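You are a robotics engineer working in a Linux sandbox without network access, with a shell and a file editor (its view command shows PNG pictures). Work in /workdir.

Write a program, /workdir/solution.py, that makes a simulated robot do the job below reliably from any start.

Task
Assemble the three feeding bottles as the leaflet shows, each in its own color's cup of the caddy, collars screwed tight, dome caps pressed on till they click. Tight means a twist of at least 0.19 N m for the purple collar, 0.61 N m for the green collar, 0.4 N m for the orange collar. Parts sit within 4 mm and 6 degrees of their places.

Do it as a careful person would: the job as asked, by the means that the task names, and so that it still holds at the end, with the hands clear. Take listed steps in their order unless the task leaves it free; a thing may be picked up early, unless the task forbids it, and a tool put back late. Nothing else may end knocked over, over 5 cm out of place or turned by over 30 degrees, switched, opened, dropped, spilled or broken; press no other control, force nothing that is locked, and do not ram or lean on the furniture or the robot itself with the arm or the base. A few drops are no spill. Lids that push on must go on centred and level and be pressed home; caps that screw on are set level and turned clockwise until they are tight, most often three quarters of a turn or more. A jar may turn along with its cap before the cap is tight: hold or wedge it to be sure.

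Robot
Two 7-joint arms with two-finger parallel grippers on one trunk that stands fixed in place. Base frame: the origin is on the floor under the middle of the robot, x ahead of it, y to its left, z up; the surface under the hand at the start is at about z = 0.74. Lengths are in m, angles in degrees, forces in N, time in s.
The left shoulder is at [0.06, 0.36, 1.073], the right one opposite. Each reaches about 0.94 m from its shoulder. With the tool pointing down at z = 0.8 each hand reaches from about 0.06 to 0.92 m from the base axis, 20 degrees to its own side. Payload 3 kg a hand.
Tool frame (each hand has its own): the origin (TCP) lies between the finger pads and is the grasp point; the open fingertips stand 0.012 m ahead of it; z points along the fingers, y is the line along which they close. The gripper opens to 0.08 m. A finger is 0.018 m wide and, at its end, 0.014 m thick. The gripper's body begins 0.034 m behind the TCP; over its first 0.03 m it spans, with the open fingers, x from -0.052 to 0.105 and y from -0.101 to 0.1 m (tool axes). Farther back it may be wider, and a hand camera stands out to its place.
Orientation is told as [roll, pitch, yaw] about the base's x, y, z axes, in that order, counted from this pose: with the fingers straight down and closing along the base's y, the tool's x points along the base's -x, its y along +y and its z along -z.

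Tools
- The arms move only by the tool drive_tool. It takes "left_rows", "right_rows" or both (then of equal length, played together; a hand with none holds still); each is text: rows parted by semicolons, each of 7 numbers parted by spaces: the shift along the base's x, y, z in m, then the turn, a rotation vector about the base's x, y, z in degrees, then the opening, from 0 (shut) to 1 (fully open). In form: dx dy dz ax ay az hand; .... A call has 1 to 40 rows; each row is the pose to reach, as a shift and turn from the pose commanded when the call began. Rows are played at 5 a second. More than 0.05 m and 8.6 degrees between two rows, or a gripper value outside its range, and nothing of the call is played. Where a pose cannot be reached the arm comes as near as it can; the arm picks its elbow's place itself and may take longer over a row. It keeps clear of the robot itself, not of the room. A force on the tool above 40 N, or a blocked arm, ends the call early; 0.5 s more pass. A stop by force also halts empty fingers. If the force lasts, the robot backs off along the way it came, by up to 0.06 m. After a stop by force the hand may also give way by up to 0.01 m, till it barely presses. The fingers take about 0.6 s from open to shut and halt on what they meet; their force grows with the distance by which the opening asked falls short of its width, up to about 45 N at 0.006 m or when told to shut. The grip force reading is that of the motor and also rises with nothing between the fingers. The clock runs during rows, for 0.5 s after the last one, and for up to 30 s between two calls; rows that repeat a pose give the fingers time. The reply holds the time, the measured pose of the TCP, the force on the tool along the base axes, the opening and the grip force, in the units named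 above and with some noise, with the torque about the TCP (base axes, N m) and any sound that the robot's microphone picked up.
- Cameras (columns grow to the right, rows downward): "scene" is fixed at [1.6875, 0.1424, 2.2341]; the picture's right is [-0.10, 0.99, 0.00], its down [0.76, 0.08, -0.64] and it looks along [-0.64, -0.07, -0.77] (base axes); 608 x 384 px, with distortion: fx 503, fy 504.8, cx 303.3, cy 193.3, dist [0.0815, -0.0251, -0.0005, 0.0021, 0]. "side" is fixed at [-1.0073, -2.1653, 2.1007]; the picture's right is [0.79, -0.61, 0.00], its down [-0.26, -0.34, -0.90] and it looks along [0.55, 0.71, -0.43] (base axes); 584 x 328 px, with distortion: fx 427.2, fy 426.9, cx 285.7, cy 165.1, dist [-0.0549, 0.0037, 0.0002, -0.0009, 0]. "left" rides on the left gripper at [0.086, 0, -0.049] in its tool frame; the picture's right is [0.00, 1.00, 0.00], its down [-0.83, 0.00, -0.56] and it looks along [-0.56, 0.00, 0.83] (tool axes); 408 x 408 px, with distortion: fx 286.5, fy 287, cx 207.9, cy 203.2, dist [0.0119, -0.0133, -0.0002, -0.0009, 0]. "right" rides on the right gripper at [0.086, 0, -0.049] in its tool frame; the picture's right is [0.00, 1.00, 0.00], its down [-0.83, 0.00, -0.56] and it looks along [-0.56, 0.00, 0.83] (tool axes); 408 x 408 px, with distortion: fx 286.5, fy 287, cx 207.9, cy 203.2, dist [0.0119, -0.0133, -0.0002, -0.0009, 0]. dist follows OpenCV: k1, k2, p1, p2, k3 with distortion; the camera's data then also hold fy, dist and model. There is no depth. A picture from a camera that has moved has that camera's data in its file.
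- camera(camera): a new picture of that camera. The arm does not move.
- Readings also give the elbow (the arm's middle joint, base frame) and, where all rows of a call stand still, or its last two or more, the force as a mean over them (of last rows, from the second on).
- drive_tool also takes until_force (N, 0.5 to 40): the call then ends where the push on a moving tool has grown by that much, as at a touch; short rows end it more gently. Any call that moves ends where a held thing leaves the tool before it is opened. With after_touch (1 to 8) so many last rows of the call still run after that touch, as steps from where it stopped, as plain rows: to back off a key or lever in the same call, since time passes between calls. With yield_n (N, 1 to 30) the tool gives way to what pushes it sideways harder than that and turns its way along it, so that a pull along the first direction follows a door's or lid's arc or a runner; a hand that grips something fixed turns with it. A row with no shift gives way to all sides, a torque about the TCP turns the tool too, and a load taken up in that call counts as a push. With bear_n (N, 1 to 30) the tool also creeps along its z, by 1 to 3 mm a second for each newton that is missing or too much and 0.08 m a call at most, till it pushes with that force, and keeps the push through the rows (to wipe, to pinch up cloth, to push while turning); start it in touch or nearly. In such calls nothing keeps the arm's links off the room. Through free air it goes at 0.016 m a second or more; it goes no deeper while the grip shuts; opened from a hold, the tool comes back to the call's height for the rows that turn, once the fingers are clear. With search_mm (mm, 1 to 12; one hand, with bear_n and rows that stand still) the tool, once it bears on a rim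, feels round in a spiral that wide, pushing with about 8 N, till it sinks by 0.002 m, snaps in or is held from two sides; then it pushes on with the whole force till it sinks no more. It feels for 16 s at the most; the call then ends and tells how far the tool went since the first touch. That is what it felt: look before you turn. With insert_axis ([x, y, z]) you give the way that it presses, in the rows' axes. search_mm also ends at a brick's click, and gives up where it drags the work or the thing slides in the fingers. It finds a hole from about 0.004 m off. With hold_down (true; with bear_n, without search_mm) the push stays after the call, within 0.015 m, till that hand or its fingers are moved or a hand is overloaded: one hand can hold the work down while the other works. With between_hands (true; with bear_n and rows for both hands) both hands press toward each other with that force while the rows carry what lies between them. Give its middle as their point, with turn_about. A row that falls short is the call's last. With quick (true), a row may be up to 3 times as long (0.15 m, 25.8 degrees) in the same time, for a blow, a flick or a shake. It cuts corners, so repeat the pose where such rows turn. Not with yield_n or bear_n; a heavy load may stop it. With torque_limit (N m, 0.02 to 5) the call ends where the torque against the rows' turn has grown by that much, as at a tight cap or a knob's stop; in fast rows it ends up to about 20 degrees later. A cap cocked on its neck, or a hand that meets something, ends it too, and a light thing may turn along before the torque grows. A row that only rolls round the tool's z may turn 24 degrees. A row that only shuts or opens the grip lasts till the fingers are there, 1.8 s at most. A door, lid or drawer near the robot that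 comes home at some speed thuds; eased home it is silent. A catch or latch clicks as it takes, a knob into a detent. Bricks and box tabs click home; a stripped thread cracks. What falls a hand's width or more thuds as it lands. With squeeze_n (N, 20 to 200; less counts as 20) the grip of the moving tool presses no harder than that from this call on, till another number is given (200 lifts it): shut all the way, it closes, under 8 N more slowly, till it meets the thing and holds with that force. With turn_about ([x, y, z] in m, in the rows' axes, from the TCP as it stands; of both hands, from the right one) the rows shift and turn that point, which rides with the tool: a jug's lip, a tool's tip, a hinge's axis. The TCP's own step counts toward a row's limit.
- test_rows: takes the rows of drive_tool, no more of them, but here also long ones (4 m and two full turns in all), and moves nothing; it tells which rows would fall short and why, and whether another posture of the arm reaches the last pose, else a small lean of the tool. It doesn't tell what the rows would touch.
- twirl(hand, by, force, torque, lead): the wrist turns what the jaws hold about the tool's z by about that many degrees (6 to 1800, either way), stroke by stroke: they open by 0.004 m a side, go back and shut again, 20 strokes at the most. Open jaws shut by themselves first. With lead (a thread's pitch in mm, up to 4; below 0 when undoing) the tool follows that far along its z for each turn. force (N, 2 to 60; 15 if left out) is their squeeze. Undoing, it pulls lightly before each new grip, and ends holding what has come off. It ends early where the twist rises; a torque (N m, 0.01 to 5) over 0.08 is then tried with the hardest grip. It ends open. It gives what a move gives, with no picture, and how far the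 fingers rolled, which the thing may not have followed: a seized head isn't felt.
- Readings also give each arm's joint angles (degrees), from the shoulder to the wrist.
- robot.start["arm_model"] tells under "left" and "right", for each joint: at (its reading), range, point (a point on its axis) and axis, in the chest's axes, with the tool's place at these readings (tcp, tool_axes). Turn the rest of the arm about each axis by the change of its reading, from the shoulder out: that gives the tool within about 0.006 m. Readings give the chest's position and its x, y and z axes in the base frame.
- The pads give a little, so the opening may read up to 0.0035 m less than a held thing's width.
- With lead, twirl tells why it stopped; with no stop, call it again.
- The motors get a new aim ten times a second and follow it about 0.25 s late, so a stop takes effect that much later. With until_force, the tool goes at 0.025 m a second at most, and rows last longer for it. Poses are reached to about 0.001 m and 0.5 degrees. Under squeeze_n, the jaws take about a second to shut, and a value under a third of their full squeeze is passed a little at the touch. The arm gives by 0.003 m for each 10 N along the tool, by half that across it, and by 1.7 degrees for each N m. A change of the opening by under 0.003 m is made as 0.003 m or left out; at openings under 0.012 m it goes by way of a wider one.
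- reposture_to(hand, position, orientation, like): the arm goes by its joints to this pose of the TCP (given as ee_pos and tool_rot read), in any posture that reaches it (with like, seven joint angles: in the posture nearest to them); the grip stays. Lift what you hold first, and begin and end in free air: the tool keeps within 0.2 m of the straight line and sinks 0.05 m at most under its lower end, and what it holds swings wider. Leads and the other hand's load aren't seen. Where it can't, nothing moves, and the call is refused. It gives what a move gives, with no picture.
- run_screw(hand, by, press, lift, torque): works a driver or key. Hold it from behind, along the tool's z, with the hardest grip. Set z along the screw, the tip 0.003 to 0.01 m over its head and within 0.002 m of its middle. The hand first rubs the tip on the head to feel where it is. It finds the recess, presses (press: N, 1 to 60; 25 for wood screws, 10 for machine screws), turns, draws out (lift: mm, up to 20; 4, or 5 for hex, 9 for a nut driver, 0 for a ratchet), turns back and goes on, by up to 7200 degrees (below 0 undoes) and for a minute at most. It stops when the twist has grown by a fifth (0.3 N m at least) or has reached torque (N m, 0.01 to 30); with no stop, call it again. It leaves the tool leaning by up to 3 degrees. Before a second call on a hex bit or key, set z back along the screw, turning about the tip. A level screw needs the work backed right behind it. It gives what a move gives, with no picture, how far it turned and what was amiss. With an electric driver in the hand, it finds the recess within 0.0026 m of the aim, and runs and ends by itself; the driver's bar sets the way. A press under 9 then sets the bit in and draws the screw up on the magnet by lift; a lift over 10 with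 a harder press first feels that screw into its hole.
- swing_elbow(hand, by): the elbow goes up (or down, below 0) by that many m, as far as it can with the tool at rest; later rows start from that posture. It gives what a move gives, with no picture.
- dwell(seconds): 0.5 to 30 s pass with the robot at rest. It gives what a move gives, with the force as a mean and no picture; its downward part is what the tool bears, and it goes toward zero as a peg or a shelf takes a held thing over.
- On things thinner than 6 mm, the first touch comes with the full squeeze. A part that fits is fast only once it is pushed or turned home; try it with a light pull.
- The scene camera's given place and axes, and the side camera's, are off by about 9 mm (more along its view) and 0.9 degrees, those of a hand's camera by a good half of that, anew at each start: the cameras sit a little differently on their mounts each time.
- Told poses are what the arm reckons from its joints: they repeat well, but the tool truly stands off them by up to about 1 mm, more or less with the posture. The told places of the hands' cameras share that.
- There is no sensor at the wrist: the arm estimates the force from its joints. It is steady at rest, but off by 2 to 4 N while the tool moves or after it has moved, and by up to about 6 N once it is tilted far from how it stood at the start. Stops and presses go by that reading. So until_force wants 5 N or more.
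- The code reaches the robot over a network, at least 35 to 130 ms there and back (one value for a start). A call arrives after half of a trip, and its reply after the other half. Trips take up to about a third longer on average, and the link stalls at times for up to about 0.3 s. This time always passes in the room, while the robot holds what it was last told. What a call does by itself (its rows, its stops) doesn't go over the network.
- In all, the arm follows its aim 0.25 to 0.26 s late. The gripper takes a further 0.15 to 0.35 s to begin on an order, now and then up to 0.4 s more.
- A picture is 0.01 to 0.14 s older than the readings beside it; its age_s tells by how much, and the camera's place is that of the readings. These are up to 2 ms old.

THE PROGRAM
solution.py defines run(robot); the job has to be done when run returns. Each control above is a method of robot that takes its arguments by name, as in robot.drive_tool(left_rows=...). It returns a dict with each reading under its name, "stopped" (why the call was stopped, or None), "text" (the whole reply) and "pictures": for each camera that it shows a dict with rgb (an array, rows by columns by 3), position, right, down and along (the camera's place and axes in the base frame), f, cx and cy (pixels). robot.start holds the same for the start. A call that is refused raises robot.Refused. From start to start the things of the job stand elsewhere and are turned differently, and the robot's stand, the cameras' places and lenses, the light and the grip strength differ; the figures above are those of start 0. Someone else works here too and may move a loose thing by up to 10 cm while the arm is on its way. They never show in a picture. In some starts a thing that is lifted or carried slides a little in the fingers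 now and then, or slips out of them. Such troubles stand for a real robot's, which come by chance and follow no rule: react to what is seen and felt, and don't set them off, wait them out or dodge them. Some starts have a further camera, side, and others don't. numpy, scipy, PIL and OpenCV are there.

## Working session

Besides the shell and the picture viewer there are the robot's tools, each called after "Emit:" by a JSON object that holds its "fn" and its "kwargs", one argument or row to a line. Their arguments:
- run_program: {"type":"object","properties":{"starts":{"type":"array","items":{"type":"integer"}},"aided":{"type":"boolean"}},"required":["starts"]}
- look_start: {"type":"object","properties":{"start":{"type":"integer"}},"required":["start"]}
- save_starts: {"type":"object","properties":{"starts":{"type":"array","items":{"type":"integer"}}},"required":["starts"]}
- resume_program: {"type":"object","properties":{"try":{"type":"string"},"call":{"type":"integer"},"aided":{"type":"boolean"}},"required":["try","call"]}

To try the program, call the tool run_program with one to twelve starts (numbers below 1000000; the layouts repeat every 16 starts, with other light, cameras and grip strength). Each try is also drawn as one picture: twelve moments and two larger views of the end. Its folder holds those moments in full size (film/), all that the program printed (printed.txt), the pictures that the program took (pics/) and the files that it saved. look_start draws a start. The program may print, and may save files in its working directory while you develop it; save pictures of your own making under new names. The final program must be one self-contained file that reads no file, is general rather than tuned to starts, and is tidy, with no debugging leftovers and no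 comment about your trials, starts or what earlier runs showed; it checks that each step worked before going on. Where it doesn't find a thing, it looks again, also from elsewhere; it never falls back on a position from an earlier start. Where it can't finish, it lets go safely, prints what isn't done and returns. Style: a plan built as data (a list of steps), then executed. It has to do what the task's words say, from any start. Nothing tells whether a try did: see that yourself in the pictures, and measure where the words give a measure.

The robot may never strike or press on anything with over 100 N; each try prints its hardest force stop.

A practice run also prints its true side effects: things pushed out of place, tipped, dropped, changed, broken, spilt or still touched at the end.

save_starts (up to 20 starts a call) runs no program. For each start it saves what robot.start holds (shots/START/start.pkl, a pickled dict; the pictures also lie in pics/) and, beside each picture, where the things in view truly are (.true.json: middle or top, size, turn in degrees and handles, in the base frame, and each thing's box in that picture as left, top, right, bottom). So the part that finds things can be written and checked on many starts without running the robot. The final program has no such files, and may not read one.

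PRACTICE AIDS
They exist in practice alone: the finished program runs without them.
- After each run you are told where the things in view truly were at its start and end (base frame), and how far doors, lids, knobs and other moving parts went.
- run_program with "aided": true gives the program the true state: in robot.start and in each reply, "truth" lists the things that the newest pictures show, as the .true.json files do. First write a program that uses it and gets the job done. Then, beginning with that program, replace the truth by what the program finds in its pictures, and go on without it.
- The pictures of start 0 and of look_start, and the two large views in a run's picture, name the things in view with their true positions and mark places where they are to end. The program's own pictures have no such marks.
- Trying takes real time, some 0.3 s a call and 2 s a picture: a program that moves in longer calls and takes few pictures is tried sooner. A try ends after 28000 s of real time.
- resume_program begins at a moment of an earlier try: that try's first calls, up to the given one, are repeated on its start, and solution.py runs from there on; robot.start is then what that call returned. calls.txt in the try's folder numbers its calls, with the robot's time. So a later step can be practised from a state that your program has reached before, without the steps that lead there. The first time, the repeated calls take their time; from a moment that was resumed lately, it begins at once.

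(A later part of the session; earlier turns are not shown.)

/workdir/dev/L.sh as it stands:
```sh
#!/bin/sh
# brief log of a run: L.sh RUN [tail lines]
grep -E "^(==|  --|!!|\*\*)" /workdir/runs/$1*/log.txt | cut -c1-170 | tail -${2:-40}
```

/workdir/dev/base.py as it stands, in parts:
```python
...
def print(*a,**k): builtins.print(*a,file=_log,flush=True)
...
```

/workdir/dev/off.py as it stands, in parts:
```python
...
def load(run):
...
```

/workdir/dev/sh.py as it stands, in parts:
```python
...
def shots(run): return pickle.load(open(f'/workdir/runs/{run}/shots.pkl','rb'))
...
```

```bash
cd /workdir/dev; cat > T.py <<'E'
import pickle,sys
S=pickle.load(open(f'/workdir/runs/{sys.argv[1]}/shots.pkl','rb')); key=sys.argv[2]; last=None
for i,s in enumerate(S):
    x=[(t['centre'],t['tilt']) for t in s['truth'] or [] if key in t['name']]
    if x and (last is None or len(x)!=len(last) or any(abs(a[1]-b[1])>3 or max(abs(p-q) for p,q in zip(a[0],b[0]))>0.004 for a,b in zip(x,last))): print(i,s['n'],s['tag'],x)
    last=x or last
E
python T.py 035_start1 "purple feeding"; grep -E "^(==|  --|!!|\*\*)" ../runs/035_start1/log.txt | grep -v "sight True" | sed -n '3,32p' | cut -c1-150; echo; python T.py 035_start12 "orange dome";  ./L.sh 035_start12 24 | head -12
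```

```text
0 4  [([0.601, 0.236, 0.793], 0)]
14 54 set_down [([0.558, 0.129, 0.767], 91)]
29 107 set_down [([0.558, 0.129, 0.895], 90)]
30 110 set_down [([0.393, -0.027, 0.896], 91)]
31 118 set_down [([0.395, -0.027, 0.767], 91)]
36 138 set_down [([0.396, -0.027, 0.96], 90)]
37 142 set_down [([0.399, -0.022, 0.922], 1)]
38 155 set_down [([0.4, -0.021, 0.793], 0)]
43 181 set_down [([0.708, 0.085, 0.802], 82)]
== bring_caddy
== seat bottle purple
== take left purple bottle
== put_on left purple
** dropped purple bottle 0 of 3
!! setback in put_on test drop of purple bottle 1
== recover
== set_down left
  -- see_held purple bottle [0.6565 0.1729 0.8683] lean=0.1 s=0.82 err=[ 98.5  43.8 154.3] tilt=91 in tool [  0.4  -0.2 102.2] [-0.1  0. ]
** dropped purple bottle 0 of 3
!! setback in set_down test drop of purple bottle 1
== recover
  -- examine True green collar [0.4845 0.2478 0.74  ] lean=0.0 s=0.83 err=[ 0.5 -0.2 -0.1] tilt=0
  -- examine True purple bottle [0.607  0.1501 0.768 ] lean=90.0 s=0.76 err=[ 0.5 -0.1  1. ] tilt=91
  -- take_stock 12 loose, missing [] cup green cup [0.7135 0.0051 0.749 ] lean=0.0 s=0.95 err=[0.5 0.1 0. ] tilt=0
== seat bottle purple
== shift purple bottle
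== take right purple bottle
== set_down right
  -- see_held purple bottle [0.6034 0.1499 0.8954] lean=89.9 s=0.69 err=[-3.2 -0.2  0.5] tilt=90 in tool [-1.018e+02  1.000e-01  0.000e+00] [57.3 -0. 
  -- examine True purple bottle [0.4312 0.0101 0.768 ] lean=90.0 s=0.88 err=[-2.   0.4  1. ] tilt=91
== shift purple bottle
== take left purple bottle
== set_down left
  -- see_held purple bottle [0.4337 0.0093 0.9604] lean=89.6 s=0.85 err=[-0.3 -0.6  0.7] tilt=90 in tool [73.2  0.6 71.5] [-40.5  -0. ]
  -- examine True purple bottle [ 0.3981 -0.0207  0.74  ] lean=0.0 s=0.82 err=[-1.9  0.3  0. ] tilt=0
== take left purple bottle
== put_on left purple
** dropped purple bottle 11 of 14
!! setback in put_on test drop of purple bottle 1

0 4  [([0.581, -0.21, 0.76], 0)]
147 848 set_down [([0.742, -0.05, 0.883], 0)]
== recover
== set_down right
  -- see_held orange dome [ 0.7456 -0.0501  0.9231] lean=0.4 s=0.77 err=[ 3.6  0.1 60.6] tilt=0 in tool [-0.  -0.1 25.1] [-0.2  0.1]
  -- take_stock 0 loose, missing [('dome', 'orange')] cup green cup [ 0.6584 -0.0522  0.749 ] lean=0.0 s=0.81 err=[ 0.4 -0.2  0. ] tilt=0
== seat dome orange
!! setback in seat no dome is in sight
== recover
  -- take_stock 0 loose, missing [('dome', 'orange')] cup green cup [ 0.6584 -0.0522  0.749 ] lean=0.0 s=0.81 err=[ 0.4 -0.2  0. ] tilt=0
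== seat dome orange
!! setback in seat no dome is in sight
== recover
  -- take_stock 0 loose, missing [('dome', 'orange')] cup green cup [ 0.6585 -0.0522  0.749 ] lean=0.0 s=0.80 err=[ 0.5 -0.2  0. ] tilt=0
```

```bash
cd /workdir/runs; for f in $(grep -l "left the tool" */log.txt); do for n in $(grep -n ">>.*left the tool" $f | cut -d: -f1); do echo "$f: take no $(head -$n $f | grep -c '^== take') $(head -$n $f | grep '^== take' | tail -1)"; head -$n $f | grep -v "^==\|^  --" | tail -4 | sed -E 's/ q=\[[^]]*\]//; s/ F=.*w=/ w=/' | cut -c1-110; done; done; grep -A4 '^\*\*' 035_start1/log.txt | head -8 | cut -c1-150
```

```text
027_start4/log.txt: take no 1 == take right purple bottle
#46 [79] R 4r p=[0.6102, -0.0407, 0.842] r=[-0.1, -0.1, 25.3] w=0.0429 {'squeeze_n': 20}
#47 [80] R 3r p=[0.6094, -0.0408, 0.9699] r=[-0.1, 0.0, 25.2] w=0.0429 
#48 [82] R 5r p=[0.5281, 0.0947, 0.9706] r=[-0.1, 0.0, 39.4] w=0.0311 
    >> stopped in row 5 (right hand): the held thing left the tool; the commanded pose is now the measured one
028_start4/log.txt: take no 0 
#3 [80] R 3r p=[0.6096, -0.0409, 0.97] r=[-0.1, 0.0, 25.2] w=0.0429 
#4 pic 1 right
#5 [81] R 6r p=[0.5294, 0.1184, 0.9702] r=[0.0, 0.0, 38.8] w=0.0 
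    >> heard: thud | stopped in row 6 (right hand): the held thing left the tool; the commanded pose is now th
029_start2/log.txt: take no 3 == take right green bottle
#86 [139] R 9r p=[0.8481, -0.2333, 0.8425] r=[0.3, 0.1, 4.3] w=0.063 {'until_force': 6.0}
#87 [141] R 4r p=[0.8481, -0.2334, 0.8424] r=[0.3, 0.1, 4.3] w=0.0428 {'squeeze_n': 20}
#88 [143] R 3r p=[0.8472, -0.2332, 0.9412] r=[0.4, 0.2, 4.3] w=0.0259 
    >> stopped in row 3 (right hand): the held thing left the tool; the commanded pose is now the measured one
029_start2/log.txt: take no 9 == take left nipple
#230 [362] R 1r p=[0.35, -0.4998, 1.1] r=[-0.2, -0.2, -0.2] w=0.043 {'hand': 'right', 'position': [0.3503, -0.
#231 [363] L 4r p=[0.539, -0.2189, 0.9387] r=[-0.1, 0.6, -46.2] w=0.0268 
#232 [365] L 12r p=[0.6152, -0.0912, 0.9385] r=[-0.1, 0.6, -40.5] w=0.0 
    >> heard: thud | stopped in row 4 (left hand): the held thing left the tool; the commanded pose is now the
034_start13/log.txt: take no 2 == take right purple bottle
#105 [172] R 9r p=[0.5603, -0.011, 0.8422] r=[0.1, 0.0, 34.9] w=0.0595 {'until_force': 6.0}
#106 [174] R 4r p=[0.5603, -0.0109, 0.8422] r=[0.1, 0.0, 34.9] w=0.043 {'squeeze_n': 20}
#107 [176] R 3r p=[0.5605, -0.0117, 0.9632] r=[-0.2, 0.0, 34.9] w=0.0313 
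    >> stopped in row 3 (right hand): the held thing left the tool; the commanded pose is now the measured one
034_start13/log.txt: take no 8 == take right orange bottle
#290 [478] R 9r p=[0.621, 0.1575, 0.8425] r=[-0.1, -0.2, 43.1] w=0.0597 {'until_force': 6.0}
#291 [480] R 4r p=[0.6205, 0.1568, 0.8424] r=[-0.1, -0.2, 43.1] w=0.0432 {'squeeze_n': 20}
#292 [482] R 4r p=[0.6203, 0.1569, 0.957] r=[-0.3, -0.1, 43.1] w=0.0133 
    >> stopped in row 4 (right hand): the held thing left the tool; the commanded pose is now the measured one
035_start4/log.txt: take no 2 == take right green bottle
#70 [117] R 9r p=[0.852, -0.2984, 0.8419] r=[0.2, 0.1, 4.7] w=0.0592 {'until_force': 6.0}
#71 [120] R 4r p=[0.852, -0.2984, 0.8421] r=[0.2, 0.1, 4.6] w=0.0437 {'squeeze_n': 20}
#72 [121] R 3r p=[0.8517, -0.2985, 0.9719] r=[0.2, 0.3, 4.6] w=0.0329 
    >> stopped in row 3 (right hand): the held thing left the tool; the commanded pose is now the measured one
** dropped purple bottle 0 of 3
!! setback in put_on test drop of purple bottle 1
== recover
#52 [84] R 1r p=[0.3498, -0.5005, 1.1001] r=[0.1, 0.1, -0.2] F=[0.0, -0.9, -0.3] Tz=-0.08 w=0.08 q=[9, -49, -29, 152, -22, 75, -5] {'hand': 'right', '
#53 [85] L 4r p=[0.6569, 0.1729, 0.9705] r=[0.0, 0.0, -17.0] F=[1.3, 0.6, 0.5] Tz=-0.09 w=0.0195 q=[14, 19, 4, 108, -2, 53, 1] 
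--
** dropped purple bottle 0 of 3
!! setback in set_down test drop of purple bottle 1
```

```bash
cd /workdir/dev; for r in 035_start6 035_start4 035_start12 035_start1; do echo $r; grep -E "^(!!|\*\*|  -- examine|== shift)" ../runs/$r/log.txt | grep -v "in sight\|test drop" | cut -c1-125; done
```

```text
035_start6
** dropped purple bottle 6 of 9
  -- examine True purple bottle [0.4563 0.0035 0.74  ] lean=0.0 s=0.80 err=[-0.7  0.5  0. ] tilt=0
!! setback in take something on the table has been moved
  -- examine True green bottle [ 0.5948 -0.105   0.74  ] lean=0.0 s=0.82 err=[0.8 0.  0. ] tilt=0
** dropped purple collar 3 of 6
!! setback in set_down something on the table has been moved
  -- examine True purple collar [ 0.5812 -0.0623  0.7638] lean=180.0 s=0.87 
== shift purple collar
  -- examine True purple collar [ 0.4952 -0.3227  0.7638] lean=180.0 s=0.93 
== shift purple collar
!! setback in set_down something on the table has been moved
  -- examine True purple collar [ 0.3648 -0.4697  0.7638] lean=180.0 s=0.95 err=[ 1.8  0.3 -0.1] tilt=180
== shift purple collar
  -- examine True purple collar [ 0.3962 -0.4628  0.767 ] lean=90.0 s=0.89 err=[0.8 0.8 0. ] tilt=90
== shift purple collar
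  -- examine True purple collar [ 0.3864 -0.4672  0.74  ] lean=0.0 s=0.96 err=[ 1.4  0.8 -0.1] tilt=0
** dropped purple collar 9 of 12
** dropped green dome 2 of 5
** dropped green dome 0 of 3
** dropped green dome 0 of 3
!! setback in take the right hand is not free
  -- examine True green dome [ 0.5832 -0.2334  0.74  ] lean=0.0 s=0.84 err=[1.2 0.6 0.5] tilt=0
** dropped green dome 1 of 4
  -- examine True green dome [ 0.4389 -0.2123  0.781 ] lean=180.0 s=0.78 err=[0.9 0.7 0.5] tilt=180
== shift green dome
  -- examine True green dome [ 0.4349 -0.3091  0.765 ] lean=90.0 s=0.52 err=[ 3.2 -3.5  5. ] tilt=180
== shift green dome
  -- examine True green dome [ 0.4793 -0.3348  0.765 ] lean=90.0 s=0.92 err=[ 0.9 -0.   0. ] tilt=90
== shift green dome
  -- examine True green dome [ 0.4646 -0.3395  0.74  ] lean=0.0 s=0.85 err=[1.6 0.5 0.5] tilt=0
035_start4
!! setback in put_on stopped in row 3 (right hand): the held thing left the tool; the commanded pose is now the measured one
  -- examine True green bottle [ 0.8534 -0.2993  0.74  ] lean=0.0 s=0.80 err=[ 2.4 -1.3  0. ] tilt=0
== shift nipple
!! setback in take the fingers do not hold the nipple
  -- examine True nipple [ 0.4956 -0.3175  0.74  ] lean=0.0 s=0.84 err=[ 3.6 -1.5  0.6] tilt=0
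== shift nipple
== shift orange collar
** dropped purple dome 5 of 8
** dropped purple dome 0 of 3
  -- examine True purple dome [0.5841 0.188  0.74  ] lean=0.0 s=0.75 err=[0.1 0.  0.5] tilt=0
035_start12
!! setback in take something on the table has been moved
  -- examine True purple bottle [0.5779 0.1608 0.74  ] lean=0.0 s=0.76 err=[-1.1 -0.2  0. ] tilt=0
** dropped nipple 4 of 7
  -- examine True nipple [ 0.6455 -0.1662  0.7632] lean=115.0 s=0.80 err=[ 2.  -0.6 -0.4] tilt=115
** dropped nipple 10 of 13
** dropped nipple 5 of 8
  -- examine True nipple [0.6346 0.1041 0.74  ] lean=0.0 s=0.97 err=[-0.4  0.1  0.6] tilt=0
== shift nipple
  -- examine True nipple [ 0.68   -0.3227  0.74  ] lean=0.0 s=0.94 err=[ 1.  -0.7  0.6] tilt=0
** dropped purple collar 5 of 8
!! setback in set_down something on the table has been moved
  -- examine True purple collar [ 0.6789 -0.2542  0.74  ] lean=0.0 s=0.88 err=[ 1.9 -1.2 -0.1] tilt=0
** dropped purple collar 0 of 3
** dropped purple collar 1 of 4
  -- examine True purple collar [ 0.6682 -0.2362  0.74  ] lean=0.0 s=0.89 err=[ 2.2 -1.2 -0.1] tilt=0
** dropped orange dome 5 of 8
035_start1
** dropped purple bottle 0 of 3
** dropped purple bottle 0 of 3
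  -- examine True green collar [0.4845 0.2478 0.74  ] lean=0.0 s=0.83 err=[ 0.5 -0.2 -0.1] tilt=0
  -- examine True purple bottle [0.607  0.1501 0.768 ] lean=90.0 s=0.76 err=[ 0.5 -0.1  1. ] tilt=91
== shift purple bottle
  -- examine True purple bottle [0.4312 0.0101 0.768 ] lean=90.0 s=0.88 err=[-2.   0.4  1. ] tilt=91
== shift purple bottle
  -- examine True purple bottle [ 0.3981 -0.0207  0.74  ] lean=0.0 s=0.82 err=[-1.9  0.3  0. ] tilt=0
** dropped purple bottle 11 of 14
** dropped purple bottle 5 of 8
** dropped nipple 1 of 4
  -- examine True nipple [ 0.634  -0.0026  0.74  ] lean=0.0 s=0.86 err=[-1.   0.4  0.6] tilt=0
** dropped nipple 1 of 4
  -- examine True nipple [ 0.6899 -0.1495  0.7672] lean=121.6 s=0.68 err=[-2.6  1.4 -2.7] tilt=103
== shift nipple
** dropped nipple 0 of 3
  -- examine True nipple [0.5752 0.0154 0.7632] lean=115.0 s=0.77 err=[0.3 0.4 0.6] tilt=115
== shift nipple
!! setback in take the fingers met something on their way to the nipple
== shift nipple
  -- examine True nipple [ 0.463  -0.0469  0.74  ] lean=0.0 s=0.79 err=[-1.   1.1  0.6] tilt=0
!! setback in seat the orange collar does not sit right
  -- examine True orange collar [ 0.4998 -0.0394  0.74  ] lean=0.0 s=0.96 err=[-1.2  0.6 -0.1] tilt=0
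```

```bash
cd /workdir/dev; f=../runs/035_start6/log.txt; n=$(grep -n '^== shift purple collar' $f | head -1 | cut -d: -f1); tail -n +$n $f | grep -v "pic \|sight" | head -75 | grep -E "^==|until|squeeze|see_held|examine|>>" | sed -E 's/ q=\[[^]]*\]//' | cut -c1-175; echo; python T.py 035_start6 "purple collar" | cut -c1-100
```

```text
== shift purple collar
== take right purple collar
#319 [533] R 36r p=[0.581, -0.0628, 0.795] r=[0.0, -15.1, 60.0] F=[-1.1, -0.9, 2.3] Tz=-0.04 w=0.07 {'until_force': 10.0}
#325 [541] R 10r p=[0.5818, -0.0634, 0.7572] r=[0.1, -15.0, 60.0] F=[-1.1, -1.7, 1.9] Tz=-0.09 w=0.07 {'until_force': 6.0}
#326 [544] R 4r p=[0.5819, -0.0634, 0.7574] r=[0.0, -15.0, 60.0] F=[-0.9, -1.3, 1.7] Tz=-0.12 w=0.0525 {'squeeze_n': 20}
== set_down right
  -- see_held purple collar [ 0.5835 -0.0619  0.9437] lean=179.7 s=0.89 err=[ 2.5  2.  -1.2] tilt=180 in tool [-3.7 -1.2 -4.8] [15. -0.]
#332 [558] R 40r p=[0.523, -0.2959, 0.7938] r=[0.6, 64.9, 37.9] F=[0.8, -3.5, 1.4] Tz=-0.11 w=0.0525 {'until_force': 10.0}
#333 [559] R 1r p=[0.523, -0.2957, 0.7896] r=[0.5, 64.9, 37.9] F=[0.9, -3.5, 1.1] Tz=-0.09 w=0.0525 {'until_force': 10.0}
#334 [561] R 4r p=[0.5242, -0.2957, 0.7747] r=[0.5, 64.9, 37.9] F=[0.7, -3.1, 0.4] Tz=-0.15 w=0.0525 {'until_force': 6.0}
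  -- examine True purple collar [ 0.4952 -0.3227  0.7638] lean=180.0 s=0.93 
== shift purple collar
== take right purple collar
#348 [593] R 36r p=[0.4954, -0.3221, 0.7936] r=[0.1, -25.1, 44.9] F=[-0.9, -0.4, 1.0] Tz=0.07 w=0.0683 {'until_force': 10.0}
#352 [598] R 9r p=[0.4958, -0.3226, 0.7585] r=[0.1, -25.1, 44.9] F=[-1.5, -1.0, 2.0] Tz=-0.17 w=0.0683 {'until_force': 6.0}
#353 [601] R 4r p=[0.4957, -0.3226, 0.7586] r=[0.1, -25.1, 44.9] F=[-1.7, -1.1, 2.1] Tz=-0.16 w=0.0525 {'squeeze_n': 20}
== set_down right
  -- see_held purple collar [ 0.4968 -0.3234  0.9468] lean=180.0 s=0.91 err=[ 2.8  0.6 -1.1] tilt=180 in tool [-2.2 -0.8 -3.9] [24.3 -0. ]
== recover
== set_down right
  -- see_held purple collar [ 0.5125 -0.3176  0.9483] lean=95.6 s=0.96 err=[ 0.7  0.3 -0.9] tilt=95 in tool [-1.2 -0.2 -5.8] [23.7 -0. ]
#363 [620] R 40r p=[0.4059, -0.4819, 0.7887] r=[0.0, 60.0, -19.4] F=[-1.5, -3.1, 4.0] Tz=-0.25 w=0.0525 {'until_force': 10.0}
#364 [621] R 1r p=[0.4059, -0.4819, 0.7846] r=[0.0, 60.0, -19.4] F=[-0.8, -3.6, 4.1] Tz=-0.17 w=0.0525 {'until_force': 10.0}
#365 [622] R 4r p=[0.4063, -0.4817, 0.7697] r=[0.0, 60.0, -19.4] F=[-1.0, -2.2, 3.3] Tz=-0.23 w=0.0525 {'until_force': 6.0}
    >> right hand out of reach, approached as far as the arm can: row 1
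  -- examine True purple collar [ 0.3648 -0.4697  0.7638] lean=180.0 s=0.95 err=[ 1.8  0.3 -0.1] tilt=180

0 4  [([0.754, -0.086, 0.752], 0)]
74 328 set_down [([0.581, -0.064, 0.933], 180)]
75 331 set_down [([0.521, -0.299, 0.949], 100)]
81 355 set_down [([0.494, -0.324, 0.936], 180)]
82 358 set_down [([0.5, -0.319, 0.948], 95)]
84 362 set_down [([0.4, -0.48, 0.946], 95)]
85 373 set_down [([0.363, -0.47, 0.752], 180)]
96 402 set_down [([0.365, -0.47, 0.936], 180)]
97 406 set_down [([0.38, -0.46, 0.947], 95)]
98 415 set_down [([0.384, -0.46, 0.767], 90)]
103 435 set_down [([0.383, -0.459, 0.943], 90)]
104 438 set_down [([0.379, -0.461, 0.943], 27)]
105 447 set_down [([0.385, -0.468, 0.752], 0)]
110 471 recover [([0.315, -0.179, 0.867], 10)]
258 1061 press_home [([0.317, -0.178, 0.862], 0)]
```

```bash
cd /workdir/dev; f=../runs/035_start1/log.txt; n=$(grep -n 'orange collar does not sit right' $f | head -1 | cut -d: -f1); head -$n $f | tail -20 | sed -E 's/ q=\[[^]]*\]//' | cut -c1-165;  n=$(grep -n 'fingers met something' $f | head -1 | cut -d: -f1); head -$n $f | tail -9 | sed -E 's/ q=\[[^]]*\]//' | cut -c1-165; python T.py 035_start4 "nipple" | head -5 | cut -c1-150
```

```text
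== put_on right orange
#783 [1311] R 4r p=[0.7632, -0.3281, 0.9366] r=[0.0, 0.2, 2.4] F=[0.5, 0.5, -0.5] Tz=0.09 w=0.0536 
#784 [1314] R 8r p=[0.6987, -0.0785, 0.9433] r=[0.0, -0.1, 34.0] F=[-0.3, -0.1, 0.6] Tz=0.16 w=0.0536 
#785 pic 225 right
  -- see_held orange collar [ 0.6976 -0.0772  0.9241] lean=0.3 s=0.80 err=[-2.4  0.8 -0. ] tilt=0 in tool [ 0.2  1.7 19.2] [ 0.2 -0. ]
  -- sight True orange bottle [ 0.6966 -0.0772  0.749 ] lean=0.0 s=0.97 err=[-1.4  0.8 -0. ] tilt=0
  -- sight True nipple [ 0.6976 -0.0767  0.849 ] lean=0.0 s=0.85 err=[-0.4  1.3 -0.4] tilt=0
  -- aim_point [ 0.6971 -0.0769  0.799 ] 
#786 [1315] R 2r p=[0.6981, -0.0784, 0.92] r=[0.0, -0.1, 34.0] F=[-0.5, -0.7, -1.5] Tz=0.05 w=0.0536 
#787 [1316] R 5r p=[0.6986, -0.078, 0.8834] r=[0.0, 0.0, 34.0] F=[-0.9, 0.7, -0.4] Tz=-0.06 w=0.0536 
#788 [1318] R 7r p=[0.6986, -0.0781, 0.8771] r=[0.0, 0.0, 34.0] F=[-0.5, 1.2, 0.8] Tz=0.16 w=0.0536 {'until_force': 6.0}
    >> stopped in row 4 (right hand): touch
#789 [1319] R 4r p=[0.6987, -0.0781, 0.8772] r=[0.0, 0.0, 34.0] F=[-0.5, 1.6, 0.9] Tz=0.16 w=0.0575 
#790 [1321] R 4r p=[0.6987, -0.0781, 0.8772] r=[0.0, 0.0, 34.0] F=[-0.5, 1.4, 0.9] Tz=0.16 w=0.0695 
#791 [1322] R 1r p=[0.6979, -0.0781, 0.9164] r=[0.0, 0.0, 34.0] F=[-0.3, 1.2, 0.5] Tz=0.1 w=0.0695 
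#792 pic 226 right
  -- check_seat False orange collar [ 0.6962 -0.0777  0.8542] lean=0.0 s=0.71 err=[-3.8 -0.7  0.1] tilt=12
#793 [1324] R 10r p=[0.6992, -0.0777, 0.8776] r=[0.0, -0.1, 34.0] F=[0.1, -1.3, 0.5] Tz=0.15 w=0.0695 {'until_force': 6.0}
#794 [1326] R 4r p=[0.6992, -0.0781, 0.8774] r=[0.0, 0.0, 34.0] F=[1.4, -1.2, -0.4] Tz=0.12 w=0.0533 {'squeeze_n': 20}
!! setback in seat the orange collar does not sit right
#565 [958] L 4r p=[0.5596, 0.0278, 0.8104] r=[0.4, -25.1, -24.4] F=[-0.5, -0.3, 0.1] Tz=-0.04 w=0.0468 
#566 pic 185 left
  -- sight True nipple [0.5748 0.0157 0.7632] lean=115.0 s=0.68 err=[-0.1  0.7  0.6] tilt=115
#567 [960] L 4r p=[0.5589, 0.0292, 0.8102] r=[0.4, -25.1, -24.4] F=[-0.3, 1.7, -1.5] Tz=-0.12 w=0.0468 
#568 [961] L 4r p=[0.5595, 0.0282, 0.8101] r=[0.4, -25.0, -24.4] F=[0.3, -0.6, 0.8] Tz=-0.09 w=0.0468 
#569 [963] L 4r p=[0.5585, 0.0285, 0.8102] r=[0.4, -25.1, -24.4] F=[-0.7, -1.0, -1.2] Tz=-0.09 w=0.0468 
#570 [966] L 14r p=[0.5587, 0.0287, 0.7744] r=[0.1, -25.1, -24.5] F=[1.3, 0.4, -1.2] Tz=-0.13 w=0.0468 {'until_force': 6.0}
    >> stopped in row 12 (left hand): touch
!! setback in take the fingers met something on their way to the nipple
0 4  [([0.558, -0.269, 0.762], 0), ([0.65, 0.194, 0.762], 0), ([0.602, -0.118, 0.762], 0)]
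37 168 put_on [([0.558, -0.269, 0.762], 0), ([0.526, 0.097, 0.907], 0), ([0.602, -0.118, 0.762], 0)]
38 177 put_on [([0.558, -0.269, 0.762], 0), ([0.525, 0.094, 0.872], 0), ([0.602, -0.118, 0.762], 0)]
41 192 put_on [([0.558, -0.269, 0.762], 0), ([0.525, 0.094, 0.872], 0), ([0.466, 0.154, 0.907], 0)]
42 201 put_on [([0.558, -0.269, 0.762], 0), ([0.525, 0.094, 0.872], 0), ([0.467, 0.154, 0.872], 0)]
```

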